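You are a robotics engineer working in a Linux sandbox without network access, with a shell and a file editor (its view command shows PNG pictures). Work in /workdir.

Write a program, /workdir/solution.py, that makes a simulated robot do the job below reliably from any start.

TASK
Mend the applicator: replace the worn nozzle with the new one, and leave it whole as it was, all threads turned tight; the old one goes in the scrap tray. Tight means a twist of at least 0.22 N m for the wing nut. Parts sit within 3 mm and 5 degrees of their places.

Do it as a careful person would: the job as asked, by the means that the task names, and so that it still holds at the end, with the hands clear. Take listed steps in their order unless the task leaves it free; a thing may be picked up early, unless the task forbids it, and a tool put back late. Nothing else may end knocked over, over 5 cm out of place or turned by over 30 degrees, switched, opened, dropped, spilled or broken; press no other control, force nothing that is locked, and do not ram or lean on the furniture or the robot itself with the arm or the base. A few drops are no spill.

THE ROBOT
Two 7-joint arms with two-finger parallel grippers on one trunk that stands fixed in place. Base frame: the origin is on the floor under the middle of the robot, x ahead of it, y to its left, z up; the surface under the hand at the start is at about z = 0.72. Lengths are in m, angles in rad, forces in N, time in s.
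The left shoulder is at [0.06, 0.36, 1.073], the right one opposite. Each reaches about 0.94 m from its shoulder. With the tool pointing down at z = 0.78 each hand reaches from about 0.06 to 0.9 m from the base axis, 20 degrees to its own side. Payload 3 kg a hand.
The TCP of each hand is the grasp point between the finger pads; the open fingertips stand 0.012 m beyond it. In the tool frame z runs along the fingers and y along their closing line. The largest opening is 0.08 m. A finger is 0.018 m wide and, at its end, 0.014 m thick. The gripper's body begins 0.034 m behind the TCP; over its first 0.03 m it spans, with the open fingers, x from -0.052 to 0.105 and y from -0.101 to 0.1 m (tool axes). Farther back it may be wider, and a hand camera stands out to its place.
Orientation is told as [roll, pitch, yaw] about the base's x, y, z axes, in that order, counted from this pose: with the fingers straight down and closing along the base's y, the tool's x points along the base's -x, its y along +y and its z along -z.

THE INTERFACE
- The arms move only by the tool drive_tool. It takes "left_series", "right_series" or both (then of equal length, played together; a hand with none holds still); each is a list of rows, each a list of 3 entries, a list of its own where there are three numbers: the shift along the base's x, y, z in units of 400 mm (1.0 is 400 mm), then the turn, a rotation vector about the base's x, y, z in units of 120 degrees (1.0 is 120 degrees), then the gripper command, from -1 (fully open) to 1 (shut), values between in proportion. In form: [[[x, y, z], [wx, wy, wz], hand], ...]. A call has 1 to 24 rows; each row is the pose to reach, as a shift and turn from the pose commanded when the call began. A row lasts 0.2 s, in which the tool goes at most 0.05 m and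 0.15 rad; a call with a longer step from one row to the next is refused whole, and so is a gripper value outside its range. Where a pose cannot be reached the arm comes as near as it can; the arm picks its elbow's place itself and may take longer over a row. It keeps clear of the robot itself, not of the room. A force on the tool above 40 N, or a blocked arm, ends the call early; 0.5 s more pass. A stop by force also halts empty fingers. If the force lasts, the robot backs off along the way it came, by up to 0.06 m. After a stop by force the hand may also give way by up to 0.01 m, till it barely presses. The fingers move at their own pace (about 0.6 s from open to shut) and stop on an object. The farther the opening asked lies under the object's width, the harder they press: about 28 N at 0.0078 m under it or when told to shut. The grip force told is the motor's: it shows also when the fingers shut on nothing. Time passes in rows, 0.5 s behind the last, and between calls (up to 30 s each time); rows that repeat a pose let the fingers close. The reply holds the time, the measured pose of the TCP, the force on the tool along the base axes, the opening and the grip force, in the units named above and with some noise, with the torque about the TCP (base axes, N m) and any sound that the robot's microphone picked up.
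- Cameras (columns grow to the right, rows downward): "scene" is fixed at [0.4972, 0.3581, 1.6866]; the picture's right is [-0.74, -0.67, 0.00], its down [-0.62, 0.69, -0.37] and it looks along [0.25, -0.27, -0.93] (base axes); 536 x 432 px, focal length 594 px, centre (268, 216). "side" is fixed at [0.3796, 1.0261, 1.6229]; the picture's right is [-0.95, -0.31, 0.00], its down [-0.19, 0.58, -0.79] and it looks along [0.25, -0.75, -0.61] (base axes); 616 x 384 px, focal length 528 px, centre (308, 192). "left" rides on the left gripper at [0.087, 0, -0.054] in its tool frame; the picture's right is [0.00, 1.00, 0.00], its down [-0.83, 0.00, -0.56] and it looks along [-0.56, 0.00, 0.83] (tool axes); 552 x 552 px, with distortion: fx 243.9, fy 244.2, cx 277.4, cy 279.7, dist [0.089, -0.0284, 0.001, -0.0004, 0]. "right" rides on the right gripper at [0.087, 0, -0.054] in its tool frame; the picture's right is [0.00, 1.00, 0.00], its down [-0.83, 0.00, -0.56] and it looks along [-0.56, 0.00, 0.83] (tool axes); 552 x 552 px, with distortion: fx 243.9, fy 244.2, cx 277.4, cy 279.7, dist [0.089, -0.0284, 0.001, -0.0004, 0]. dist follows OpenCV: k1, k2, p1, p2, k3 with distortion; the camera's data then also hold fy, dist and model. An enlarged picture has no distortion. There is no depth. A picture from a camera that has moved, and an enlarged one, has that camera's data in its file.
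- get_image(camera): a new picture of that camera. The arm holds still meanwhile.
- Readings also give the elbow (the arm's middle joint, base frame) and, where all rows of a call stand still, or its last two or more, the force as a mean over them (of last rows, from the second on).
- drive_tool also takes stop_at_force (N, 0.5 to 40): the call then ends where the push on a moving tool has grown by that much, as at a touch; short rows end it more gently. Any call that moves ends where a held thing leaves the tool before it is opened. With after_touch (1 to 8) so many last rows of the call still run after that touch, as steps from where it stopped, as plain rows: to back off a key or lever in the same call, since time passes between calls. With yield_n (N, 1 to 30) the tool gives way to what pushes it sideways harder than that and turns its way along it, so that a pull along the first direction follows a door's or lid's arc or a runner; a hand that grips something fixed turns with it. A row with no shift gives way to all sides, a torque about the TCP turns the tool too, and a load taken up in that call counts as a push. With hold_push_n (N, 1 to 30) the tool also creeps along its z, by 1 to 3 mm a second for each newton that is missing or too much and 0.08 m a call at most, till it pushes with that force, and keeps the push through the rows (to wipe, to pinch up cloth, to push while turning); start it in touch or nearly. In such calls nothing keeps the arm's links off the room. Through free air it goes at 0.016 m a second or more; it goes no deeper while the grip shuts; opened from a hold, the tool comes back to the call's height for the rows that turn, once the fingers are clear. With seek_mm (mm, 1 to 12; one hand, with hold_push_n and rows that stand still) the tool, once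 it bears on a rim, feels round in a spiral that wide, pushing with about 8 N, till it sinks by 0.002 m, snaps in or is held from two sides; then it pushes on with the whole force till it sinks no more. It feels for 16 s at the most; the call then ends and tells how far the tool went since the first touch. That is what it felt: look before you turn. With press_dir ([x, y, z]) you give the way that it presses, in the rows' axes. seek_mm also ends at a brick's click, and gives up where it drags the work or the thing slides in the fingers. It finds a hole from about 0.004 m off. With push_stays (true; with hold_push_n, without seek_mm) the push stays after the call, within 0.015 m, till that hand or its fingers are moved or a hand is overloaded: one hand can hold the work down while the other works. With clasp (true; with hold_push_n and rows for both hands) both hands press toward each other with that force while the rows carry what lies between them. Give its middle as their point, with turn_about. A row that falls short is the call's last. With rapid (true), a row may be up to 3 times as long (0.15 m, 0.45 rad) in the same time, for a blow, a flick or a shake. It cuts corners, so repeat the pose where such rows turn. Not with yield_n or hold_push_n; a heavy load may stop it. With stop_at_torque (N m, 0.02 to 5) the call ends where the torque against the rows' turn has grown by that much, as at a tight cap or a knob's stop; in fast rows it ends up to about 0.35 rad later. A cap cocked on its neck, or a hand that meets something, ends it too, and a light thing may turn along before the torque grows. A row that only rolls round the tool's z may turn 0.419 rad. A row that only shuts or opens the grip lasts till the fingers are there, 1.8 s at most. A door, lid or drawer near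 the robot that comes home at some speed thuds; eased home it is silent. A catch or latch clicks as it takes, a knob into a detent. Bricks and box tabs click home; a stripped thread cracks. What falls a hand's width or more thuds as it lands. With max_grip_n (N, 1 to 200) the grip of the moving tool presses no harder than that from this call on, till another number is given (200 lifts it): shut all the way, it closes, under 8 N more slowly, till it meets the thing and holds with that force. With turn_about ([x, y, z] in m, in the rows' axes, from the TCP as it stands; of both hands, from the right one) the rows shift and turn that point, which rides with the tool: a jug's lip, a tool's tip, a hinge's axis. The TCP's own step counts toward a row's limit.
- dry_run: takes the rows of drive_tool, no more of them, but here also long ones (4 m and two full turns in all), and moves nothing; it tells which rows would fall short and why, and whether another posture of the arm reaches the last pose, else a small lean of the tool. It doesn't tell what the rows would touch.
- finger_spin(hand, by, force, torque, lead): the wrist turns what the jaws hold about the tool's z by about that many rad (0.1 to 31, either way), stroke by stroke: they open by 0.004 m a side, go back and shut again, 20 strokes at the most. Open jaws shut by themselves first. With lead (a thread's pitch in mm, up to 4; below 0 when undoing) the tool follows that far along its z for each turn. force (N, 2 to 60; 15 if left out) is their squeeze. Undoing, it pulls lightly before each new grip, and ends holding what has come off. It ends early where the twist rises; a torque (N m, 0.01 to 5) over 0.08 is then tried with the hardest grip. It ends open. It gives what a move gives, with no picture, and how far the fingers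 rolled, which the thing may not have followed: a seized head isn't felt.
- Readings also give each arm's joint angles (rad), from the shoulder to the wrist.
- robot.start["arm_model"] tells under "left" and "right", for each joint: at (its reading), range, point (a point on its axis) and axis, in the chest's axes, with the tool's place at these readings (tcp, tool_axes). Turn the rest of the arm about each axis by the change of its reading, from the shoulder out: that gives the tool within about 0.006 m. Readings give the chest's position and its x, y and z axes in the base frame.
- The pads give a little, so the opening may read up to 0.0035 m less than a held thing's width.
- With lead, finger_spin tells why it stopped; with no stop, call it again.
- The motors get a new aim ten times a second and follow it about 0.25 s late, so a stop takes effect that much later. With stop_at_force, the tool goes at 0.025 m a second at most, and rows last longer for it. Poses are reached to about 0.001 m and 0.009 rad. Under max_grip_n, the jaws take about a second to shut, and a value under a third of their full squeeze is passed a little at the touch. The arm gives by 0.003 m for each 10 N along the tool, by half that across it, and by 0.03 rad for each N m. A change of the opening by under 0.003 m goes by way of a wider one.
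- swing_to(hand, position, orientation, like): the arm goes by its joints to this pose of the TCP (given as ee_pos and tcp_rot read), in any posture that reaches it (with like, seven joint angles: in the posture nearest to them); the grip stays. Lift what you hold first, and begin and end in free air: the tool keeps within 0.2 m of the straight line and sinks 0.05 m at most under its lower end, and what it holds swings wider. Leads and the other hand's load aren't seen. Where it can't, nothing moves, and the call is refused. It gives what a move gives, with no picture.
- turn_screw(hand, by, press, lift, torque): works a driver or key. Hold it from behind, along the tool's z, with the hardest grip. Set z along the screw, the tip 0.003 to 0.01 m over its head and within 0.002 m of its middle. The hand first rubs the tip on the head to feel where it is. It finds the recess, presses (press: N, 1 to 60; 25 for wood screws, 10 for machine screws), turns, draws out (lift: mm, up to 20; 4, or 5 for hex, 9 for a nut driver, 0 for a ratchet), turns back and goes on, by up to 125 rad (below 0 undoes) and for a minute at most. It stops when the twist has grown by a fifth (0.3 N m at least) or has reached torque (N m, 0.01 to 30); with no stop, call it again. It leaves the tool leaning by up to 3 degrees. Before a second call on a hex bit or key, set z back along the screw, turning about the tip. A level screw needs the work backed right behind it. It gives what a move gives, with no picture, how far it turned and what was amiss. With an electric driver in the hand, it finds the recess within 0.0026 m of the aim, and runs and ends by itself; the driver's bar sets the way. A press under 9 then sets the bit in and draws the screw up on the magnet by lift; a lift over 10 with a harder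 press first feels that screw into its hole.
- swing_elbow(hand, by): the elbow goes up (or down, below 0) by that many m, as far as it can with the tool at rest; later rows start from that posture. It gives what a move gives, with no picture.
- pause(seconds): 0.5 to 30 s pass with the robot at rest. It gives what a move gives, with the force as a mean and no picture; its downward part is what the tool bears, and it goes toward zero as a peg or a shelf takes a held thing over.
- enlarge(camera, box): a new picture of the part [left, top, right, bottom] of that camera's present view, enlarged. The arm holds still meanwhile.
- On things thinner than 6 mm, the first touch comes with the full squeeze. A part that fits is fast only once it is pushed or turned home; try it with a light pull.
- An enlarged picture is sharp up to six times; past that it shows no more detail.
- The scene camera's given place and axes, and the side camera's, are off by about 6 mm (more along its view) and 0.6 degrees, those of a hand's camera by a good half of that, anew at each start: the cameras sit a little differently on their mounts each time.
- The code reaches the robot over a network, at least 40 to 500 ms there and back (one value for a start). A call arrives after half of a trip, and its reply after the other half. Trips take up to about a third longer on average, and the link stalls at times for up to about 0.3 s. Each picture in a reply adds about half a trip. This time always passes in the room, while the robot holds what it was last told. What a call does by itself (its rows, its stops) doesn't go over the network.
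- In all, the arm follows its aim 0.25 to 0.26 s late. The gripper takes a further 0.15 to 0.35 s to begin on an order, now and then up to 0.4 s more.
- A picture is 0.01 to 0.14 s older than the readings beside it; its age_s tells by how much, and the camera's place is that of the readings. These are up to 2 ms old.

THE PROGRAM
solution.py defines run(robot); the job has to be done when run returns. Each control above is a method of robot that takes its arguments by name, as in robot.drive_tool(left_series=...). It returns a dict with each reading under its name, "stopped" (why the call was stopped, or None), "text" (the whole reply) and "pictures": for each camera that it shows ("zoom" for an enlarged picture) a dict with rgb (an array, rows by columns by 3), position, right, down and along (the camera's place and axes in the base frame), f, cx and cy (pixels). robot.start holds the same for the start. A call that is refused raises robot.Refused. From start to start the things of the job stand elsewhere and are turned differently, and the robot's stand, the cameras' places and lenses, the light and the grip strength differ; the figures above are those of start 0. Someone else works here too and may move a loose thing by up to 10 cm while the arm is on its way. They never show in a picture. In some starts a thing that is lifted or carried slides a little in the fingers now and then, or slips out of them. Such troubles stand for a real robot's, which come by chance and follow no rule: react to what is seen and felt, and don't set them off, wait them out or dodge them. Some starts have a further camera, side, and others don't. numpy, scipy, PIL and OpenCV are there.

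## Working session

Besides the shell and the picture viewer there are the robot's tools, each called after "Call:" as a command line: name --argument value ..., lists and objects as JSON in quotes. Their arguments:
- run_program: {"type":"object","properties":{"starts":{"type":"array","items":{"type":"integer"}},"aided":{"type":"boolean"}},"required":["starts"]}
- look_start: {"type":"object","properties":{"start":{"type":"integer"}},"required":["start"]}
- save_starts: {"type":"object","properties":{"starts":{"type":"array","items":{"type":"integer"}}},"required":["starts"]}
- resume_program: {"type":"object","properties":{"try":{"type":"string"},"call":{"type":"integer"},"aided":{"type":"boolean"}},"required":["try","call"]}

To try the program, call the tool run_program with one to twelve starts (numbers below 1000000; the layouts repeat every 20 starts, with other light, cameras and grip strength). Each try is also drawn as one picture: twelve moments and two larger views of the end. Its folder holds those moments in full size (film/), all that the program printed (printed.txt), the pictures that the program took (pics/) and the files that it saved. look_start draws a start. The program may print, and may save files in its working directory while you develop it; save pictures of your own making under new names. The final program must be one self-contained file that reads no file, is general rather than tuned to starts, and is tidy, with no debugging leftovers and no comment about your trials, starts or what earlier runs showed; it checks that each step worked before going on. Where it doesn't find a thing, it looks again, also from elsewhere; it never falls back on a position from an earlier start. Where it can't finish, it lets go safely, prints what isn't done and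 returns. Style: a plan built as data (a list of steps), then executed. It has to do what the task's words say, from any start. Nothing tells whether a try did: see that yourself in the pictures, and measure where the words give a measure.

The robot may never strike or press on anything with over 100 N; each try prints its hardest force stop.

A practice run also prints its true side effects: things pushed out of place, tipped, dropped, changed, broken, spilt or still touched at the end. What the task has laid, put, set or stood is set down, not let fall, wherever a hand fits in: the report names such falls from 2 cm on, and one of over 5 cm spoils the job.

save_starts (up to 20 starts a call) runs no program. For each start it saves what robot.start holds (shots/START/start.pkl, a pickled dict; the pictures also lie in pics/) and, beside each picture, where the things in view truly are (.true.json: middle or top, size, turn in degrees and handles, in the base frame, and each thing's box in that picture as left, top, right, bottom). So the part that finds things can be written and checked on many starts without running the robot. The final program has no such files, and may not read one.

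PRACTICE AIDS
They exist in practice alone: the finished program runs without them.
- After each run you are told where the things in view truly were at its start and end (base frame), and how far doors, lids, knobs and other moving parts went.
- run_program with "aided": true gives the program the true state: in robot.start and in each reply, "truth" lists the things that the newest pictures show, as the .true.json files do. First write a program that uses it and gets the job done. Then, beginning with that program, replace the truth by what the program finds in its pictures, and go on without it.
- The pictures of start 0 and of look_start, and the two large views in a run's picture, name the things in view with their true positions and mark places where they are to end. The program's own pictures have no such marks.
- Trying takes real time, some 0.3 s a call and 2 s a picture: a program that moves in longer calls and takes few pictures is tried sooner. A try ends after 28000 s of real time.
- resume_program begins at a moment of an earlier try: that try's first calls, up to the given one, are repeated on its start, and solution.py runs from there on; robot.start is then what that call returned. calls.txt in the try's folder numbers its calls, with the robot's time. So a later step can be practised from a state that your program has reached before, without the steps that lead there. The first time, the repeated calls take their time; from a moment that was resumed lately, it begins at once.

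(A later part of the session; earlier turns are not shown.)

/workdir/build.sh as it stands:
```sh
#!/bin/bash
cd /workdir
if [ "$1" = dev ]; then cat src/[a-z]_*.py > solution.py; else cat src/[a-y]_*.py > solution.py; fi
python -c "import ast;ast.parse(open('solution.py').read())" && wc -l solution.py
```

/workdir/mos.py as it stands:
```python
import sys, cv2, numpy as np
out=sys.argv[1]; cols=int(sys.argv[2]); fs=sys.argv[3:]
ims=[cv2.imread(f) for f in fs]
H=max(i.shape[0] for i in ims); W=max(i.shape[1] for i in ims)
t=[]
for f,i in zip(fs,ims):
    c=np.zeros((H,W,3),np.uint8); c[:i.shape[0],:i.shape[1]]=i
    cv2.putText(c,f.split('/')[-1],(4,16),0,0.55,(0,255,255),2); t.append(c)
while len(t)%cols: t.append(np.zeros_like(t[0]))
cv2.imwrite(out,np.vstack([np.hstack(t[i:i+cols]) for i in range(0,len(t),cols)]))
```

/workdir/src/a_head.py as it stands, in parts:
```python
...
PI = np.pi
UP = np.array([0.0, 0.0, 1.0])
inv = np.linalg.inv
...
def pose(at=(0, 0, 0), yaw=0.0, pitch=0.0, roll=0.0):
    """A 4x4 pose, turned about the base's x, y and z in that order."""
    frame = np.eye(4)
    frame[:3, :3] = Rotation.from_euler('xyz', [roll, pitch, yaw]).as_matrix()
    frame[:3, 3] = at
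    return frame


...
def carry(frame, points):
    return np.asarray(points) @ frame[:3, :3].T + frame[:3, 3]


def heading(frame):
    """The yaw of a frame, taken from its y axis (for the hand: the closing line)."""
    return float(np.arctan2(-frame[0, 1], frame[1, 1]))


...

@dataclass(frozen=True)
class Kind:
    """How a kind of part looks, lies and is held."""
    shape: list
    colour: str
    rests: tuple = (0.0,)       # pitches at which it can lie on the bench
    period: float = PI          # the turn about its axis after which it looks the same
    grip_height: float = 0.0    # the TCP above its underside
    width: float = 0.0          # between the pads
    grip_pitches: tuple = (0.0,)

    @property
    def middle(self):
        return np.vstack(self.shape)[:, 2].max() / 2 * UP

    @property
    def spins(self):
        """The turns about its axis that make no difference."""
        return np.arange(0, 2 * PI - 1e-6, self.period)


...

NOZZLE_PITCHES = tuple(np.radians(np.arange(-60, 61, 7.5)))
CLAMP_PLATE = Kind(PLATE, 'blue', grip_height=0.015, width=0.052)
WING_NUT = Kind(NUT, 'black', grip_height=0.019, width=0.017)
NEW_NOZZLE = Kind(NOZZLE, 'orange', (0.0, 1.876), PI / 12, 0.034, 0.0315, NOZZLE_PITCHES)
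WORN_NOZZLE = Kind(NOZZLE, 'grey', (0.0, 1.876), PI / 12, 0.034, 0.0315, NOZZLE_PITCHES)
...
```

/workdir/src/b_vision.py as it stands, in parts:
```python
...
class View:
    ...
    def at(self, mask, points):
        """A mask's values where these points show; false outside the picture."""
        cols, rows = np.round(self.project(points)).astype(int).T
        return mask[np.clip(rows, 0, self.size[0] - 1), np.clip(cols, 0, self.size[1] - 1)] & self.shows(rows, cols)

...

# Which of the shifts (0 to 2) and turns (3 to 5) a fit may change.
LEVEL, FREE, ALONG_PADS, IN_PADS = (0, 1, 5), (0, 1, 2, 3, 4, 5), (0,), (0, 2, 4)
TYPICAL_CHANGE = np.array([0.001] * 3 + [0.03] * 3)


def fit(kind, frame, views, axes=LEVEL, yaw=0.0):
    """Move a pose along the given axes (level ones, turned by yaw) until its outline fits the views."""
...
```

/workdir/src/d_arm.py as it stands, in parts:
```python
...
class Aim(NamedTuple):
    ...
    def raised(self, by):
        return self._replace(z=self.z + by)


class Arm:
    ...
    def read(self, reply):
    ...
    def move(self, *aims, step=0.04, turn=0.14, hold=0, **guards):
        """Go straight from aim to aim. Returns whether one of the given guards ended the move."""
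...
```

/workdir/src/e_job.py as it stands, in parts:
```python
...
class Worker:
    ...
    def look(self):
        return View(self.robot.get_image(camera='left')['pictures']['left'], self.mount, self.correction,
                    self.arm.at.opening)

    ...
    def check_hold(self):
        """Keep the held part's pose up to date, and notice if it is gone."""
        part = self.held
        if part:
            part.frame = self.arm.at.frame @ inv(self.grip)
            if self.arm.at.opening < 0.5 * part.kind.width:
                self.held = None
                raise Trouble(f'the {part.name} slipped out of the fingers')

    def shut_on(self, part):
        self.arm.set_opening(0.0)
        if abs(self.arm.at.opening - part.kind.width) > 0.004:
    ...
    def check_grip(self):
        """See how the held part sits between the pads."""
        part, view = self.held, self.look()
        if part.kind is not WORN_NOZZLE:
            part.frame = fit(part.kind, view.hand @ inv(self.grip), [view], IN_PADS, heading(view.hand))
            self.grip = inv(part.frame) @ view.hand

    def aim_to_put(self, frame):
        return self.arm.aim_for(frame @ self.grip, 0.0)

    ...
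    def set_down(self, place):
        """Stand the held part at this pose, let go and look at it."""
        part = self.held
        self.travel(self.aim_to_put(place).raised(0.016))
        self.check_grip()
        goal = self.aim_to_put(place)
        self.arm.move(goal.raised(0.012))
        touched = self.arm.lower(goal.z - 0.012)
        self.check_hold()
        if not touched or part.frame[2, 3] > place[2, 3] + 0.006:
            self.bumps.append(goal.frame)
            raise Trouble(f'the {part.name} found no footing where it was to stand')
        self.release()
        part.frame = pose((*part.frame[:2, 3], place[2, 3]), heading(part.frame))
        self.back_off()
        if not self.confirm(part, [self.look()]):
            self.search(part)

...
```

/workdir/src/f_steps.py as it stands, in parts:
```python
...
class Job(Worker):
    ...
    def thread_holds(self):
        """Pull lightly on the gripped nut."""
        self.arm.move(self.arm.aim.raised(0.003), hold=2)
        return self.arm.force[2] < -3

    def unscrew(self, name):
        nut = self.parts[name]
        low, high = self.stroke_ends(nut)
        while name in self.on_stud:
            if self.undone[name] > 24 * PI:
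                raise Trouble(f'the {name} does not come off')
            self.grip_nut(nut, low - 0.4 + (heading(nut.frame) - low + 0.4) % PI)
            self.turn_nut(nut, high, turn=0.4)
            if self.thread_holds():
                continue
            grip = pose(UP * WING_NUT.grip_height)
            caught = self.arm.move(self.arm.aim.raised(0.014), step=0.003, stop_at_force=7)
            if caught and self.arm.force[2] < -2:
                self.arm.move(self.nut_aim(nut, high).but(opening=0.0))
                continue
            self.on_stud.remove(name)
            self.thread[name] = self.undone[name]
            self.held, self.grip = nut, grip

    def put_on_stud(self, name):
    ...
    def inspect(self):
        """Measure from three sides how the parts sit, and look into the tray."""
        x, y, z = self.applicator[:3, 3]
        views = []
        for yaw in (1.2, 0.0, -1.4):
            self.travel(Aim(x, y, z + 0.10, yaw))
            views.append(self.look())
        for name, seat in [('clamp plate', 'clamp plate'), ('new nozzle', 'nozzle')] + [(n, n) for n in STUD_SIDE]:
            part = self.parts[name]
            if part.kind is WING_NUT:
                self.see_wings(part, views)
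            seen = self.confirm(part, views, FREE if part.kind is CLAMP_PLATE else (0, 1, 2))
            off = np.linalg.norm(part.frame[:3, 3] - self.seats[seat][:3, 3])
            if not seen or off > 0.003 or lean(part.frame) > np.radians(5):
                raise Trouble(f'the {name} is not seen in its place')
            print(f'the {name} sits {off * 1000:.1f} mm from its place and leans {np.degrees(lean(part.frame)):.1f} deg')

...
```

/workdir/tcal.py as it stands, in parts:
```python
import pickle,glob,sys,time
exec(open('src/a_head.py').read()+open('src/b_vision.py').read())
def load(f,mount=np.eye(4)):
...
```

```bash
cd /workdir && sed -i 's/@dataclass(frozen=True)/@dataclass(frozen=True, eq=False)/; s/^@dataclass$/@dataclass(eq=False)/' src/a_head.py && ./build.sh dev && cut -c1-190 runs/011_start0/log.txt | grep -v "check_hold" | sed -n '1,200p' | awk 'NR<60 || NR>85'
```

```text
1293 solution.py
[0 0s] ===== move the right arm out of the way
[1 3s]   drive 0  [0.4637, 0.3667, 1.0265] [0.0, 0.0, 0.0] F [-0.8, -0.4, -0.4] T 0.02 w 0.0799 
[1 3s] ===== survey the bench
[2 5s]   drive 6  [0.5807, 0.3194, 1.0091] [0.0, 0.0, 0.0] F [-0.3, 0.3, 0.4] T 0.01 w 0.0799 
[3 5s] picture
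[4 8s]   drive 7  [0.579, 0.1205, 1.0107] [0.0, 0.0, -0.002] F [1.1, -0.1, -0.3] T 0.02 w 0.0799 
[5 8s] picture
[6 10s]   drive 8  [0.5795, -0.0806, 1.0106] [0.0, 0.0, 0.0] F [0.3, -0.4, 1.0] T 0.02 w 0.0799 
[7 10s] picture
[8 14s]   drive 14  [0.6921, 0.0446, 0.9891] [0.002, -0.002, -1.572] F [-0.1, 0.3, -0.1] T 0.02 w 0.0799 
[9 14s] picture
[10 17s]   drive 9  [0.731, 0.296, 0.9876] [0.0, -0.002, -1.571] F [-0.5, 0.6, -0.6] T -0.01 w 0.0799 
[11 17s] picture
[12 19s]   drive 5  [0.733, 0.245, 0.8805] [0.0, 0.0, -1.571] F [0.4, 0.9, -0.7] T -0.03 w 0.0799 
[13 19s] picture
[14 22s]   drive 10  [0.7313, 0.245, 0.8839] [-0.005, 0.002, -0.501] F [-0.3, 0.0, 0.5] T 0.0 w 0.0799 
[15 22s] picture
[16 25s]   drive 10  [0.7317, 0.2451, 0.8831] [0.002, -0.002, 0.497] F [0.0, 0.7, 0.1] T -0.01 w 0.0799 
[17 25s] picture
[18 28s]   drive 9  [0.7314, 0.2443, 0.8835] [0.0, 0.002, 1.401] F [0.7, 0.1, 0.0] T 0.01 w 0.0799 
[19 28s] picture
[20 32s]   drive 2  [0.7351, 0.2499, 0.8715] [0.001, 0.002, 1.4] F [0.2, 0.7, -0.4] T 0.01 w 0.0 
[21 35s]   drive 14 {'stop_at_force': 4} [0.7349, 0.2508, 0.8461] [0.001, 0.002, 1.4] F [-0.2, -0.7, 1.4] T 0.0 w 0.0 ['stopped in row 14 (left hand): the force on the tool changed by as muc
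[22 36s]   drive 1  [0.7325, 0.2456, 0.881] [0.001, 0.002, 1.4] F [0.6, -0.5, -1.1] T -0.03 w 0.0 
[23 38s]   drive 5  [0.7314, 0.2433, 0.988] [-0.004, 0.002, 1.4] F [-0.4, 0.4, -0.3] T 0.0 w 0.08 
[24 38s] picture
[25 40s]   drive 7  [0.6955, 0.0497, 0.9886] [0.002, 0.0, 1.203] F [-0.7, 0.5, 0.0] T -0.01 w 0.08 
[26 40s] picture
[26 40s] see_wings  left nut at [0.735  0.3064 0.8128] yaw 90.0 lean 0.0 | err [ 0.   0.4 -0.1] true yaw -90.0 tilt 0   
[26 40s] see_wings  right nut at [0.735  0.1944 0.8128] yaw 90.0 lean 0.0 | err [ 0.   0.4 -0.1] true yaw -90.0 tilt 0   
[26 40s] confirm True clamp plate at [0.735  0.2503 0.7941] yaw -90.0 lean 0.0 | err [0.  0.3 0.1] true yaw -90.0 tilt 0 agree 0.98  
[26 40s] spot True new nozzle at [0.6136 0.1415 0.7506] yaw -0.4 lean 0.0 | err [-1.4 -0.5  0.6] true yaw -66.0 tilt 0 score 0.93  
[26 40s] spot True scrap tray at [0.7687 0.0855 0.7351] yaw 142.9 lean 0.0 | err [ 0.7 -0.5  0.1] true yaw 143.0 tilt 0 score 0.97  
[26 40s] ===== unscrew the left nut
[27 56s]   drive 13  [0.7158, 0.1783, 0.9248] [0.0, 0.002, -0.186] F [-0.1, 0.3, 0.3] T -0.01 w 0.0574 
[28 59s]   drive 13  [0.7349, 0.3071, 0.8457] [0.0, 0.001, -1.567] F [0.1, -1.4, 0.1] T 0.01 w 0.0346 
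[29 59s] picture
[29 59s] see_wings  left nut at [0.735  0.3064 0.8128] yaw 82.5 lean 0.0 | err [ 0.   0.4 -0.1] true yaw -90.0 tilt 0   
[30 60s]   drive 1  [0.735, 0.3068, 0.8462] [0.0, 0.003, -1.703] F [-0.1, 0.3, 0.8] T -0.03 w 0.0346 
[31 62s]   drive 6 {'stop_at_force': 5} [0.7341, 0.3057, 0.8194] [0.0, 0.002, -1.702] F [0.5, -0.1, 0.5] T -0.03 w 0.0346 
[32 64s]   drive 1  [0.7351, 0.3055, 0.8194] [0.002, 0.002, -1.702] F [3.2, -1.5, -0.2] T 0.0 w 0.0173 
[33 66s]   drive 9  [0.7354, 0.3049, 0.8203] [-0.002, -0.004, 1.626] F [0.2, -5.4, -0.8] T 0.03 w 0.0164 
[33 66s] turn_nut False left nut at [0.7351 0.306  0.8135] yaw 92.9 lean 0.0 | err [0.1 0.  0.5] true yaw 70.0 tilt 0   [0.7351 0.306 ]
[34 67s]   drive 3  [0.7354, 0.3049, 0.8203] [-0.004, -0.004, 1.626] F [1.7, -3.7, -4.1] T 0.0 w 0.0164 
[35 73s]   drive 13  [0.7351, 0.3062, 0.8197] [0.002, -0.009, -1.524] F [1.6, 1.0, 0.1] T 0.02 w 0.0164 
[36 75s]   drive 8  [0.7352, 0.3056, 0.8203] [-0.002, -0.004, 1.628] F [2.0, -0.9, -0.5] T 0.03 w 0.0164 
[36 75s] turn_nut False left nut at [0.7352 0.306  0.8141] yaw 93.0 lean 0.0 | err [ 0.2 -0.   0.1] true yaw -109.0 tilt 0   [0.7352 0.306 ]
[37 76s]   drive 3  [0.7352, 0.3056, 0.8203] [-0.002, -0.004, 1.628] F [5.9, -1.4, -5.4] T 0.06 w 0.0164 
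[38 82s]   drive 13  [0.7352, 0.3057, 0.8204] [0.003, 0.0, -1.52] F [-1.1, -0.3, 0.1] T 0.04 w 0.0164 
[39 84s]   drive 8  [0.7352, 0.306, 0.8212] [0.002, -0.002, 1.62] F [0.2, -1.6, 0.0] T 0.0 w 0.0163 
[39 84s] turn_nut False left nut at [0.7352 0.3059 0.8148] yaw 92.9 lean 0.0 | err [ 0.2 -0.1 -0.2] true yaw 71.0 tilt 0   [0.7352 0.3059]
[40 85s]   drive 3  [0.7352, 0.306, 0.8213] [0.002, 0.0, 1.623] F [1.4, -1.1, -7.5] T 0.02 w 0.0163 
[41 91s]   drive 13  [0.7352, 0.3067, 0.8207] [0.0, -0.003, -1.522] F [1.6, 0.1, -0.2] T 0.02 w 0.0164 
[42 93s]   drive 8  [0.7352, 0.3049, 0.8215] [0.0, -0.002, 1.628] F [-0.5, -2.4, -0.5] T -0.03 w 0.0163 
[42 93s] turn_nut False left nut at [0.7352 0.3058 0.8154] yaw 93.0 lean 0.0 | err [ 0.2 -0.2  0.4] true yaw -108.0 tilt 0   [0.7352 0.3058]
[43 94s]   drive 3  [0.7352, 0.3049, 0.8215] [0.002, -0.002, 1.628] F [-0.2, -2.4, -3.1] T 0.02 w 0.0163 
[44 99s]   drive 13  [0.7351, 0.3056, 0.8219] [0.003, 0.0, -1.524] F [2.8, 0.8, 0.3] T -0.01 w 0.0164 
[45 102s]   drive 8  [0.7352, 0.3058, 0.8226] [0.0, 0.0, 1.626] F [-0.5, -1.8, -0.2] T 0.05 w 0.0163 
[45 102s] turn_nut False left nut at [0.7351 0.3056 0.816 ] yaw 92.9 lean 0.0 | err [ 0.1 -0.4  0. ] true yaw 71.0 tilt 0   [0.7351 0.3056]
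[66 164s]   drive 8  [0.7351, 0.3058, 0.8271] [-0.002, 0.004, 1.623] F [-0.5, 1.0, 2.3] T -0.04 w 0.0163 
[66 164s] turn_nut False left nut at [0.7354 0.3055 0.8204] yaw 92.9 lean 0.0 | err [ 0.4 -0.5  0.4] true yaw -109.0 tilt 0   [0.7354 0.3055]
[67 165s]   drive 3  [0.7351, 0.3058, 0.8271] [-0.002, 0.003, 1.62] F [0.2, -0.2, -4.2] T 0.05 w 0.0163 
[68 170s]   drive 13  [0.7352, 0.3056, 0.8256] [0.0, -0.001, -1.525] F [-3.0, -0.2, 1.5] T 0.01 w 0.0163 
[69 172s]   drive 8  [0.7349, 0.3057, 0.8271] [-0.003, 0.0, 1.62] F [0.2, 0.2, -0.5] T 0.01 w 0.0163 
[69 172s] turn_nut False left nut at [0.7354 0.3055 0.821 ] yaw 92.9 lean 0.0 | err [ 0.4  0.5 -1. ] true yaw 71.0 tilt 0   [0.7354 0.3055]
[70 174s]   drive 3  [0.7351, 0.3054, 0.8295] [-0.003, 0.0, 1.618] F [0.4, -0.1, 0.2] T 0.02 w 0.0163 
[71 176s]   drive 5 {'stop_at_force': 7} [0.7353, 0.306, 0.8433] [-0.003, 0.0, 1.618] F [0.1, 0.6, -1.2] T -0.01 w 0.0163 
[71 176s] ===== put the left nut aside
```

```bash
cd /workdir && python - <<'EOF'
s=open('src/f_steps.py').read()
s=s.replace('''        self.arm.move(self.arm.aim.raised(0.003), hold=2)
        return self.arm.force[2] < -3
''','''        before = self.arm.at.z
        self.arm.move(self.arm.aim.raised(0.0035), hold=2)
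        return self.arm.at.z - before < 0.0014
''')
open('src/f_steps.py','w').write(s)
EOF
./build.sh dev
```

```text
1294 solution.py
```

Call:
run_program --starts '[0,13]' --aided true

```text
start 0: the program ran to its end; ended at 238 s after 98 calls; force stops 0; side effects: none; picture: runs/012_start0/film.png
truly, at the start (base frame, m): new nozzle middle [0.615, 0.142, 0.75], turned -66.0 degrees; clamp plate middle [0.735, 0.25, 0.794], turned -90.0 degrees; wing nut middle [0.735, 0.306, 0.813], turned -90.0 degrees; wing nut middle [0.735, 0.194, 0.813], turned -90.0 degrees; worn nozzle middle [0.735, 0.25, 0.803], turned -90.0 degrees; scrap top [0.768, 0.086, 0.724], turned 143.0 degrees; green plug middle [0.621, 0.395, 0.727], turned 1.0 degrees; blue plug middle [0.657, 0.455, 0.727], turned 1.0 degrees; red plug middle [0.693, 0.395, 0.727], turned 1.0 degrees; white plug middle [0.729, 0.455, 0.727], turned 1.0 degrees
truly, at the end (base frame, m): new nozzle middle [0.615, 0.142, 0.75], turned -66.0 degrees; clamp plate middle [0.735, 0.25, 0.794], turned -90.0 degrees; wing nut middle [0.586, 0.325, 0.735], turned -73.0 degrees; wing nut middle [0.735, 0.194, 0.813], turned -90.0 degrees; worn nozzle middle [0.735, 0.25, 0.804], turned -90.0 degrees; scrap top [0.768, 0.086, 0.724], turned 143.0 degrees; green plug middle [0.621, 0.395, 0.727], turned 1.0 degrees; red plug middle [0.693, 0.395, 0.727], turned 1.0 degrees; blue plug middle [0.657, 0.455, 0.727], turned 1.0 degrees; white plug middle [0.729, 0.455, 0.727], turned 1.0 degrees
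done: move the right arm out of the way
done: survey the bench
done: unscrew the left nut
put the left nut aside: the left nut found no footing where it was to stand
put the left nut aside: the left nut found no footing where it was to stand
put the left nut aside: the left nut found no footing where it was to stand
put the left nut aside: the left nut found no footing where it was to stand
NOT DONE: put the left nut aside; unscrew the right nut; put the right nut aside; put the clamp plate aside; put the worn nozzle in the scrap tray; fit the new nozzle; fit the clamp plate; start the left nut on its stud; run the left nut down; start the right nut on its stud; run the right nut down; tighten the right nut; tighten the left nut; try the right nut again; inspect the work

start 13: the program ran to its end; ended at 239 s after 102 calls; force stops 0; side effects: none; picture: runs/012_start13/film.png
truly, at the start (base frame, m): new nozzle middle [0.863, 0.159, 0.75], turned -174.0 degrees; clamp plate middle [0.735, 0.15, 0.794], turned -90.0 degrees; wing nut middle [0.735, 0.206, 0.813], turned -90.0 degrees; wing nut middle [0.735, 0.094, 0.813], turned -90.0 degrees; worn nozzle middle [0.735, 0.15, 0.803], turned -90.0 degrees; scrap top [0.67, -0.078, 0.724], turned -10.0 degrees; scrap tray middle [0.67, -0.078, 0.735], turned -10.0 degrees; green plug middle [0.621, 0.295, 0.727], turned 1.0 degrees; blue plug middle [0.657, 0.355, 0.727], turned 1.0 degrees; red plug middle [0.693, 0.295, 0.727], turned 1.0 degrees; white plug middle [0.729, 0.355, 0.727], turned 1.0 degrees
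truly, at the end (base frame, m): new nozzle middle [0.863, 0.159, 0.75], turned -174.0 degrees; clamp plate middle [0.736, 0.15, 0.794], turned -90.0 degrees; wing nut middle [0.573, 0.216, 0.733], turned 154.0 degrees; wing nut middle [0.735, 0.094, 0.813], turned -90.0 degrees; worn nozzle middle [0.735, 0.15, 0.804], turned -90.0 degrees; scrap top [0.67, -0.078, 0.724], turned -10.0 degrees; green plug middle [0.621, 0.295, 0.727], turned 1.0 degrees; blue plug middle [0.657, 0.355, 0.727], turned 1.0 degrees; red plug middle [0.693, 0.295, 0.727], turned 1.0 degrees; white plug middle [0.729, 0.355, 0.727], turned 1.0 degrees
done: move the right arm out of the way
done: survey the bench
done: unscrew the left nut
put the left nut aside: the left nut found no footing where it was to stand
put the left nut aside: the left nut found no footing where it was to stand
put the left nut aside: the left nut found no footing where it was to stand
put the left nut aside: the left nut found no footing where it was to stand
NOT DONE: put the left nut aside; unscrew the right nut; put the right nut aside; put the clamp plate aside; put the worn nozzle in the scrap tray; fit the new nozzle; fit the clamp plate; start the left nut on its stud; run the left nut down; start the right nut on its stud; run the right nut down; tighten the right nut; tighten the left nut; try the right nut again; inspect the work
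```

```bash
cd /workdir; cat > lg.sh <<'EOF'
#!/bin/bash
# lg.sh run pattern-start nlines
cut -c1-${W:-175} runs/$1/log.txt | grep -v "check_hold\|picture$" | awk -v p="$2" 'f||$0~p{f=1;print}' | head -${3:-40}
EOF
chmod +x lg.sh; ./lg.sh 012_start0 "put the left nut aside" 16; ls runs/012_start0/*.jpg | tr '\n' ' '; python mos.py view/m1.png 2 runs/012_start0/v07[0-9].jpg
```

```text
[71 175s] ===== put the left nut aside
[71 175s] take  left nut at [0.7349 0.3058 0.8213] yaw 92.8 lean 0.0 | err [ -0.1  -0.2 -16.7] true yaw 71.0 tilt 0  inhand [  0.   0. -19.] 
[72 180s]   drive 17  [0.6091, 0.3007, 0.7566] [0.002, 0.0, 0.003] F [-0.3, 0.3, -0.2] T -0.01 w 0.0166 
[73 180s] check_grip  left nut at [0.632  0.3007 0.7328] yaw 0.3 lean 38.2 | err [ 23.   -0.3 -16.2] true yaw -22.0 tilt 0  inhand [ 30.4  -0.  -32.4] 
[74 182s]   drive 5  [0.6055, 0.3, 0.7762] [-0.002, 0.67, -0.005] F [0.1, 0.0, 0.0] T 0.02 w 0.0166 
[75 185s]   drive 12 {'stop_at_force': 4} [0.6066, 0.3, 0.7527] [-0.003, 0.669, -0.005] F [-1.2, -0.8, -0.3] T 0.0 w 0.0166 
[76 188s]   drive 9 {'stop_at_force': 15} [0.6062, 0.2998, 0.7921] [-0.002, 0.669, -0.005] F [-0.2, -0.3, -0.3] T 0.0 w 0.0166 
[76 188s] take  left nut at [0.6104 0.2999 0.7212] yaw -0.1 lean 0.2 | err [  8.4  -0.1 -65.8] true yaw -28.0 tilt 39  inhand [ 30.4  -0.  -32.4] 
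[77 190s]   drive 6  [0.5855, 0.3005, 0.7809] [-0.003, 0.669, -0.005] F [-0.2, -0.3, 0.0] T -0.05 w 0.0166 
[78 190s] check_grip  left nut at [0.5887 0.3003 0.7527] yaw -0.1 lean 2.8 | err [  7.7   0.3 -23.3] true yaw -28.0 tilt 39  inhand [ 27.8  -0.  -29.9] 
[79 191s]   drive 1  [0.5885, 0.3003, 0.7747] [0.001, 0.717, -0.004] F [-0.6, 0.2, -1.5] T 0.01 w 0.0166 
[80 195s]   drive 13 {'stop_at_force': 4} [0.5884, 0.3, 0.7484] [0.0, 0.717, -0.004] F [-0.2, -0.5, -0.2] T -0.01 w 0.0166 
[81 197s]   drive 9 {'stop_at_force': 15} [0.588, 0.2988, 0.7889] [0.0, 0.717, -0.004] F [0.2, -0.6, 0.0] T 0.0 w 0.0166 
[81 197s] take  left nut at [0.5897 0.3    0.7203] yaw -0.2 lean 0.0 | err [  5.7   1.  -63.7] true yaw -29.0 tilt 41  inhand [ 27.8  -0.  -29.9] 
[82 200s]   drive 11  [0.5892, 0.3008, 0.7766] [-0.005, 0.716, -0.789] F [0.5, 0.1, -0.7] T 0.01 w 0.0166 
[83 200s] check_grip  left nut at [0.5902 0.2995 0.7475] yaw -44.9 lean 0.2 | err [  4.2  -4.5 -24.5] true yaw -74.0 tilt 41  inhand [ 28.2  -0.  -30.3] 
runs/012_start0/v003.jpg runs/012_start0/v005.jpg runs/012_start0/v007.jpg runs/012_start0/v009.jpg runs/012_start0/v011.jpg runs/012_start0/v013.jpg runs/012_start0/v015.jpg runs/012_start0/v017.jpg runs/012_start0/v019.jpg runs/012_start0/v024.jpg runs/012_start0/v026.jpg runs/012_start0/v029.jpg runs/012_start0/v073.jpg runs/012_start0/v078.jpg runs/012_start0/v083.jpg runs/012_start0/v088.jpg runs/012_start0/v093.jpg 
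```

View /workdir/view/m1.png

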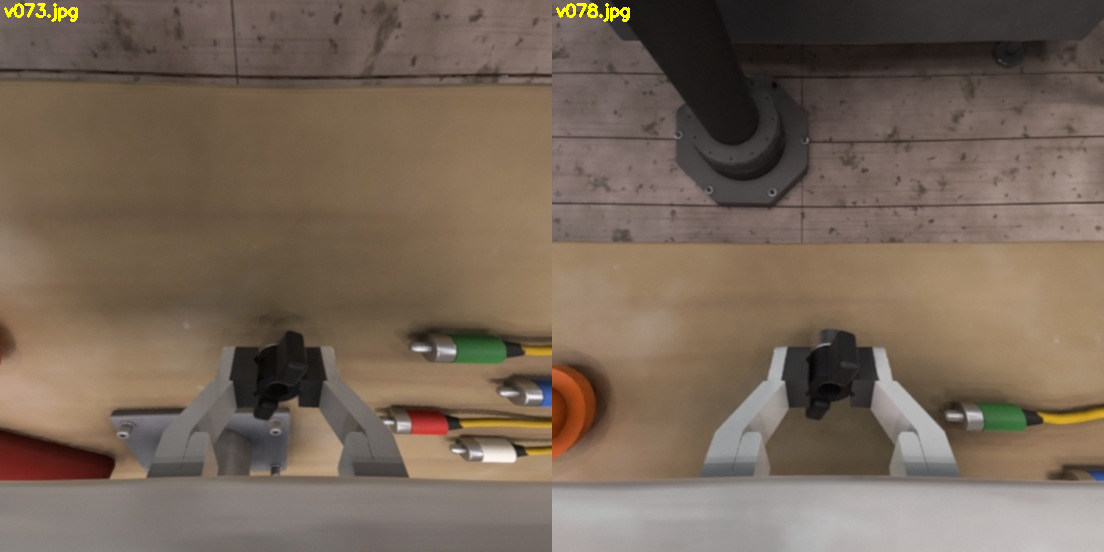

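```bash
cd /workdir && python - <<'EOF'
s=open('src/a_head.py').read()
s=s.replace('''    grip_pitches: tuple = (0.0,)
''','''    grip_pitches: tuple = (0.0,)
    slips: tuple = ()           # the ways of sliding between the pads that its picture tells
''')
s=s.replace('''NOZZLE_PITCHES = tuple''','''# Which of the shifts (0 to 2) and turns (3 to 5) a fit may change.
LEVEL, SHIFTS, FREE = (0, 1, 5), (0, 1, 2), (0, 1, 2, 3, 4, 5)
ALONG_PADS, IN_PADS, ON_AXIS = (0,), (0, 2, 4), (2, 5)

NOZZLE_PITCHES = tuple''')
s=s.replace("grip_height=0.015, width=0.052)","grip_height=0.015, width=0.052, slips=IN_PADS)")
s=s.replace("grip_height=0.019, width=0.017)","grip_height=0.019, width=0.017, slips=ON_AXIS)")
s=s.replace("'orange', (0.0, 1.876), PI / 12, 0.034, 0.0315, NOZZLE_PITCHES)","'orange', (0.0, 1.876), PI / 12, 0.034, 0.0315, NOZZLE_PITCHES, IN_PADS)")
open('src/a_head.py','w').write(s)
s=open('src/b_vision.py').read()
s=s.replace('''# Which of the shifts (0 to 2) and turns (3 to 5) a fit may change.
LEVEL, FREE, ALONG_PADS, IN_PADS = (0, 1, 5), (0, 1, 2, 3, 4, 5), (0,), (0, 2, 4)
''','')
open('src/b_vision.py','w').write(s)
s=open('src/e_job.py').read()
a=s.index('        part, view = self.held, self.look()'); b=s.index('    def aim_to_put')
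s=s[:a]+'''        part = self.held
        if part.kind.slips:
            view = self.look()
            before = view.hand @ inv(self.grip)
            frame = fit(part.kind, before, [view], part.kind.slips, heading(view.hand))
            if np.linalg.norm(carry(frame, part.kind.middle) - carry(before, part.kind.middle)) < 0.015:
                part.frame, self.grip = frame, inv(frame) @ view.hand

'''+s[b:]
s=s.replace("raised(0.016))\n        self.check_grip()\n        goal = self.aim_to_put(place)\n        self.arm.move(goal.raised(0.012))","raised(0.025))\n        self.check_grip()\n        goal = self.aim_to_put(place)\n        self.arm.move(goal.raised(0.016))")
s=s.replace("place[2, 3] + 0.006:","place[2, 3] + 0.013:")
open('src/e_job.py','w').write(s)
s=open('src/f_steps.py').read()
s=s.replace("else (0, 1, 2))","else SHIFTS)")
s=s.replace("            self.held, self.grip = nut, grip\n","            self.held, self.grip = nut, pose(UP * WING_NUT.grip_height)\n            self.check_hold()\n").replace("            grip = pose(UP * WING_NUT.grip_height)\n","")
open('src/f_steps.py','w').write(s)
EOF
./build.sh dev
```

```text
1300 solution.py
```

Call:
run_program --starts '[0,13]' --aided true

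```text
start 0: the program ran to its end; ended at 917 s after 465 calls; force stops 1, the hardest at 40 N; side effects: none; picture: runs/013_start0/film.png
truly, at the start (base frame, m): new nozzle middle [0.615, 0.142, 0.75], turned -66.0 degrees; clamp plate middle [0.735, 0.25, 0.794], turned -90.0 degrees; wing nut middle [0.735, 0.306, 0.813], turned -90.0 degrees; wing nut middle [0.735, 0.194, 0.813], turned -90.0 degrees; worn nozzle middle [0.735, 0.25, 0.803], turned -90.0 degrees; scrap top [0.768, 0.086, 0.724], turned 143.0 degrees; green plug middle [0.621, 0.395, 0.727], turned 1.0 degrees; blue plug middle [0.657, 0.455, 0.727], turned 1.0 degrees; red plug middle [0.693, 0.395, 0.727], turned 1.0 degrees; white plug middle [0.729, 0.455, 0.727], turned 1.0 degrees
truly, at the end (base frame, m): new nozzle middle [0.735, 0.25, 0.803], turned -95.0 degrees; clamp plate middle [0.736, 0.249, 0.794], turned -90.0 degrees; wing nut middle [0.735, 0.306, 0.813], turned 52.0 degrees; wing nut middle [0.735, 0.194, 0.813], turned 5.0 degrees; worn nozzle middle [0.769, 0.086, 0.754], turned -60.0 degrees; scrap top [0.768, 0.086, 0.724], turned 143.0 degrees; green plug middle [0.621, 0.395, 0.727], turned 1.0 degrees; red plug middle [0.693, 0.395, 0.727], turned 1.0 degrees; blue plug middle [0.657, 0.455, 0.727], turned 1.0 degrees; white plug middle [0.729, 0.455, 0.727], turned 1.0 degrees
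done: move the right arm out of the way
done: survey the bench
done: unscrew the left nut
done: put the left nut aside
done: unscrew the right nut
done: put the right nut aside
done: put the clamp plate aside
done: put the worn nozzle in the scrap tray
done: fit the new nozzle
done: fit the clamp plate
done: start the left nut on its stud
done: run the left nut down
start the right nut on its stud: a move was stopped (stopped in row 2 (left hand): the force on the tool passed its limit at 40 N (the readings are from after the stop); the commanded pose is now the measured one)
done: start the right nut on its stud
done: run the right nut down
the right nut is tight: it bore 0.46 N m (0.22 asked)
done: tighten the right nut
the left nut is tight: it bore 0.47 N m (0.22 asked)
done: tighten the left nut
the right nut is tight: it bore 0.48 N m (0.22 asked)
done: try the right nut again
the clamp plate sits 0.8 mm from its place and leans 0.4 deg
the new nozzle sits 0.5 mm from its place and leans 0.0 deg
the left nut sits 1.3 mm from its place and leans 0.0 deg
the right nut sits 1.3 mm from its place and leans 0.0 deg
done: inspect the work

start 13: the program ran to its end; ended at 417 s after 178 calls; force stops 3, the hardest at 64 N; side effects: none; picture: runs/013_start13/film.png
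truly, at the start (base frame, m): new nozzle middle [0.863, 0.159, 0.75], turned -174.0 degrees; clamp plate middle [0.735, 0.15, 0.794], turned -90.0 degrees; wing nut middle [0.735, 0.206, 0.813], turned -90.0 degrees; wing nut middle [0.735, 0.094, 0.813], turned -90.0 degrees; worn nozzle middle [0.735, 0.15, 0.803], turned -90.0 degrees; scrap top [0.67, -0.078, 0.724], turned -10.0 degrees; scrap tray middle [0.67, -0.078, 0.735], turned -10.0 degrees; green plug middle [0.621, 0.295, 0.727], turned 1.0 degrees; blue plug middle [0.657, 0.355, 0.727], turned 1.0 degrees; red plug middle [0.693, 0.295, 0.727], turned 1.0 degrees; white plug middle [0.729, 0.355, 0.727], turned 1.0 degrees
truly, at the end (base frame, m): new nozzle middle [0.863, 0.159, 0.75], turned -174.0 degrees; clamp plate middle [0.57, 0.322, 0.726], turned -90.0 degrees; wing nut middle [0.611, 0.202, 0.733], turned 2.0 degrees; wing nut middle [0.629, 0.06, 0.733], turned 48.0 degrees; worn nozzle middle [0.674, -0.079, 0.754], turned -75.0 degrees; scrap top [0.67, -0.078, 0.724], turned -10.0 degrees; green plug middle [0.622, 0.295, 0.727], turned -4.0 degrees; blue plug middle [0.657, 0.355, 0.727], turned 1.0 degrees; red plug middle [0.693, 0.295, 0.727], turned 1.0 degrees; white plug middle [0.729, 0.355, 0.727], turned 1.0 degrees
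done: move the right arm out of the way
done: survey the bench
done: unscrew the left nut
done: put the left nut aside
done: unscrew the right nut
done: put the right nut aside
done: put the clamp plate aside
put the worn nozzle in the scrap tray: the worn nozzle is not in the tray
put the worn nozzle in the scrap tray: a move was stopped (stopped in row 16 (left hand): the force on the tool passed its limit at 64 N (the readings are from after the stop); the commanded pose is now the measured one)
put the worn nozzle in the scrap tray: a move was stopped (stopped in row 6 (left hand): the force on the tool passed its limit at 40 N (the readings are from after the stop); the commanded pose is now the measured one)
put the worn nozzle in the scrap tray: a move was stopped (stopped in row 4 (left hand): the force on the tool passed its limit at 40 N (the readings are from after the stop); the commanded pose is now the measured one)
NOT DONE: put the worn nozzle in the scrap tray; fit the new nozzle; fit the clamp plate; start the left nut on its stud; run the left nut down; start the right nut on its stud; run the right nut down; tighten the right nut; tighten the left nut; try the right nut again; inspect the work
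```

```bash
cd /workdir; W=200 ./lg.sh 013_start13 "put the worn nozzle" 42; grep -o "\['stopped.*" runs/013_start0/log.txt | sed 's/row [0-9]*//' | sort | uniq -c; grep -h "stopped" runs/005_start0/printed.txt | head -2 | cut -c1-400
```

```text
[144 338s] ===== put the worn nozzle in the scrap tray
[145 342s]   drive 11  [0.7367, 0.1472, 0.8582] [-0.002, 0.0, -0.785] F [0.5, -1.0, 0.3] T 0.01 w 0.0537 
[146 343s]   drive 1  [0.7355, 0.1487, 0.8449] [-0.002, -0.002, -0.785] F [0.2, 0.2, -0.8] T -0.02 w 0.0537 
[147 345s]   drive 8 {'stop_at_force': 5} [0.734, 0.1495, 0.8077] [-0.002, 0.0, -0.785] F [-0.7, 0.0, 0.9] T 0.03 w 0.0537 
[148 347s]   drive 1  [0.7341, 0.1497, 0.8078] [0.0, 0.0, -0.785] F [-0.9, 1.1, 2.0] T 0.06 w 0.0312 
[149 349s]   drive 7 {'stop_at_force': 12} [0.7326, 0.1497, 0.8376] [-0.002, 0.0, -0.785] F [-0.4, 0.7, -0.7] T 0.02 w 0.0312 
[149 349s] take  worn nozzle at [0.7326 0.1497 0.8337] yaw -90.0 lean 0.1 | err [-0.4  0.7  0.7] true yaw -90.0 tilt 0  inhand [ -0.   -0.  -34.4] 
[150 352s]   drive 12  [0.6686, -0.0816, 0.8038] [-0.002, 0.002, -0.525] F [0.1, 0.0, -0.7] T 0.0 w 0.0312 
[151 352s] confirm True scrap tray at [ 0.6716 -0.0779  0.7354] yaw -9.8 lean 0.0 | err [1.6 0.1 0.4] true yaw -10.0 tilt 0 agree 0.97  
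[152 354s]   drive 4  [0.6711, -0.0776, 0.7844] [0.002, -0.003, -0.517] F [0.6, -0.2, -0.8] T -0.01 w 0.0312 
[152 354s] check_grip  worn nozzle at [ 0.6711 -0.0776  0.7805] yaw -74.7 lean 0.2 | err [-0.9  0.4  0.5] true yaw -75.0 tilt 0  inhand [ -0.   -0.  -34.4] 
[153 355s]   drive 1  [0.6711, -0.0772, 0.7756] [0.002, -0.002, -0.522] F [0.0, 0.9, -0.3] T -0.03 w 0.0312 
[154 358s]   drive 15 {'stop_at_force': 4} [0.6732, -0.0787, 0.7585] [0.002, 0.0, -0.525] F [-0.3, 0.6, 0.2] T 0.01 w 0.0312 ['stopped in row 11 (left hand): the force on the tool changed by as much a
[155 359s]   drive 1  [0.6732, -0.0787, 0.7585] [0.002, 0.0, -0.525] F [0.5, 0.6, 0.1] T -0.01 w 0.0483 
[155 359s] release  worn nozzle at [ 0.6732 -0.0787  0.7546] yaw -75.1 lean 0.1 | err [-0.8  0.3  0.6] true yaw -75.0 tilt 0   
[156 360s]   drive 4  [0.6722, -0.0783, 0.814] [0.003, 0.0, -0.525] F [-0.6, -0.1, -0.6] T 0.0 w 0.0483 
[157 360s] confirm False worn nozzle at [ 0.6732 -0.0786  0.7549] yaw -75.1 lean 0.0 | err [-0.8  0.4  0.9] true yaw -75.0 tilt 0 agree 0.62  
[158 363s]   drive 9  [0.6328, -0.0773, 0.9101] [0.0, 0.0, 0.006] F [0.2, 0.1, 1.0] T -0.04 w 0.0801 
[160 367s]   drive 15  [0.659, -0.0383, 0.9095] [0.004, 0.002, -1.299] F [-0.2, 0.7, -0.7] T -0.03 w 0.0801 
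[162 373s]   drive 22  [0.6224, -0.089, 0.9107] [0.0, 0.004, 1.0] F [-1.0, 0.1, 0.2] T 0.02 w 0.0801 
[163 373s] spot True worn nozzle at [0.7192 0.1173 0.7397] yaw 32.7 lean 107.5 | err [ 45.2 196.3 -14.3] true yaw -75.0 tilt 0 score 0.75  
[164 376s]   drive 1  [0.6224, -0.089, 0.9105] [0.0, 0.004, 1.0] F [0.6, 0.4, 0.4] T 0.01 w 0.0801 
[165 378s]   drive 9 {'stop_at_force': 15} [0.6214, -0.0883, 0.9508] [0.0, 0.004, 1.0] F [-0.5, -0.3, 0.5] T 0.01 w 0.0801 
[166 384s]   drive 17  [0.6571, -0.0196, 0.9005] [0.27, -0.285, -0.377] F [-0.1, -0.2, -0.4] T 0.01 w 0.0708 
[167 388s]   drive 16  [0.6916, 0.0576, 0.8846] [0.558, -0.59, -1.848] F [0.4, -0.2, -0.7] T -0.01 w 0.0608 
[168 392s]   drive 16  [0.7238, 0.119, 0.8192] [0.744, -0.827, -2.986] F [-2.9, -0.1, 4.1] T 0.24 w 0.0541 ['stopped in row 16 (left hand): the force on the tool passed its limit at 64 N (the readings
[168 392s] take TROUBLE a move was stopped (stopped in row 16 (left hand): the force on the tool passed its limit at 64 N (the readings are from after the stop); the commanded pose is now the measured
[169 393s]   drive 1  [0.7239, 0.1191, 0.8182] [0.735, -0.831, -2.978] F [0.8, 0.3, -0.7] T 0.02 w 0.0708 
[170 396s]   drive 9 {'stop_at_force': 15} [0.7248, 0.1184, 0.8586] [0.763, -0.827, -3.007] F [0.5, 0.5, 0.0] T 0.0 w 0.0708 
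[171 398s]   drive 6  [0.7217, 0.1207, 0.8218] [0.798, -0.843, -3.046] F [-0.9, 0.5, 0.5] T 0.04 w 0.0539 ['stopped in row 6 (left hand): the force on the tool passed its limit at 40 N (the readings a
[171 398s] take TROUBLE a move was stopped (stopped in row 6 (left hand): the force on the tool passed its limit at 40 N (the readings are from after the stop); the commanded pose is now the measured 
[172 399s]   drive 1  [0.7217, 0.1206, 0.8219] [0.8, -0.841, -3.047] F [0.1, 0.2, 0.6] T 0.03 w 0.0711 
[173 402s]   drive 9 {'stop_at_force': 15} [0.7219, 0.1199, 0.8628] [0.8, -0.841, -3.047] F [-0.6, 0.1, 0.4] T 0.03 w 0.0711 
[174 404s]   drive 5  [0.7221, 0.1202, 0.8223] [0.794, -0.839, -3.042] F [-0.1, 0.0, 0.2] T 0.02 w 0.0541 ['stopped in row 4 (left hand): the force on the tool passed its limit at 40 N (the readings a
[174 404s] take TROUBLE a move was stopped (stopped in row 4 (left hand): the force on the tool passed its limit at 40 N (the readings are from after the stop); the commanded pose is now the measured 
[174 404s] ===== let go
[175 405s]   drive 1  [0.7219, 0.12, 0.8224] [0.797, -0.841, -3.047] F [0.4, 0.0, -1.1] T 0.0 w 0.0709 
[176 408s]   drive 9 {'stop_at_force': 15} [0.7217, 0.121, 0.8629] [0.797, -0.84, -3.045] F [0.2, 0.9, 0.1] T 0.02 w 0.0709 
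[176 408s] ===== put down what is held
[176 408s] ===== withdraw the hand
[177 413s]   drive 19  [0.6232, 0.2105, 0.9958] [0.423, -0.452, -1.615] F [-0.4, 0.3, 0.5] T 0.02 w 0.075 
[178 417s]   drive 18  [0.5106, 0.3112, 1.0243] [0.0, -0.002, -0.002] F [0.5, -1.2, 0.1] T 0.04 w 0.0789 
      7 ['stopped in  (left hand): the force on the tool changed by as much as was asked; the commanded pose now l']
      2 ['stopped in  (left hand): the force on the tool changed by as much as was asked; the commanded pose now li']
      1 ['stopped in  (left hand): the force on the tool passed its limit at 40 N (the readings are from after the ']
     84 ['stopped in  (left hand): the torque grew by the amount asked; the commanded pose is now the measured one']
touch t 239.2 p [0.5897, 0.3005, 0.7392] r [-0.005, -0.002, 0.004] F [0.7, -0.1, 0.5] T [-0.01, 0.0, 0.02] w 0.0161 gf 28.2 stop stopped in row 8 (left hand): the force on the tool changed by as much as was asked; the commanded pose now lies on the row's line, as far along as the tool got ["stopped in row 8 (left hand): the force on the tool changed by as much as was asked; the commanded pose now 
touch t 401.2 p [0.5895, 0.2399, 0.7386] r [0.002, -0.002, -0.005] F [-0.6, 1.0, -1.5] T [0.0, 0.0, -0.01] w 0.0166 gf 27.7 stop stopped in row 8 (left hand): the force on the tool changed by as much as was asked; the commanded pose now lies on the row's line, as far along as the tool got ["stopped in row 8 (left hand): the force on the tool changed by as much as was asked; the commanded pose now 
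```

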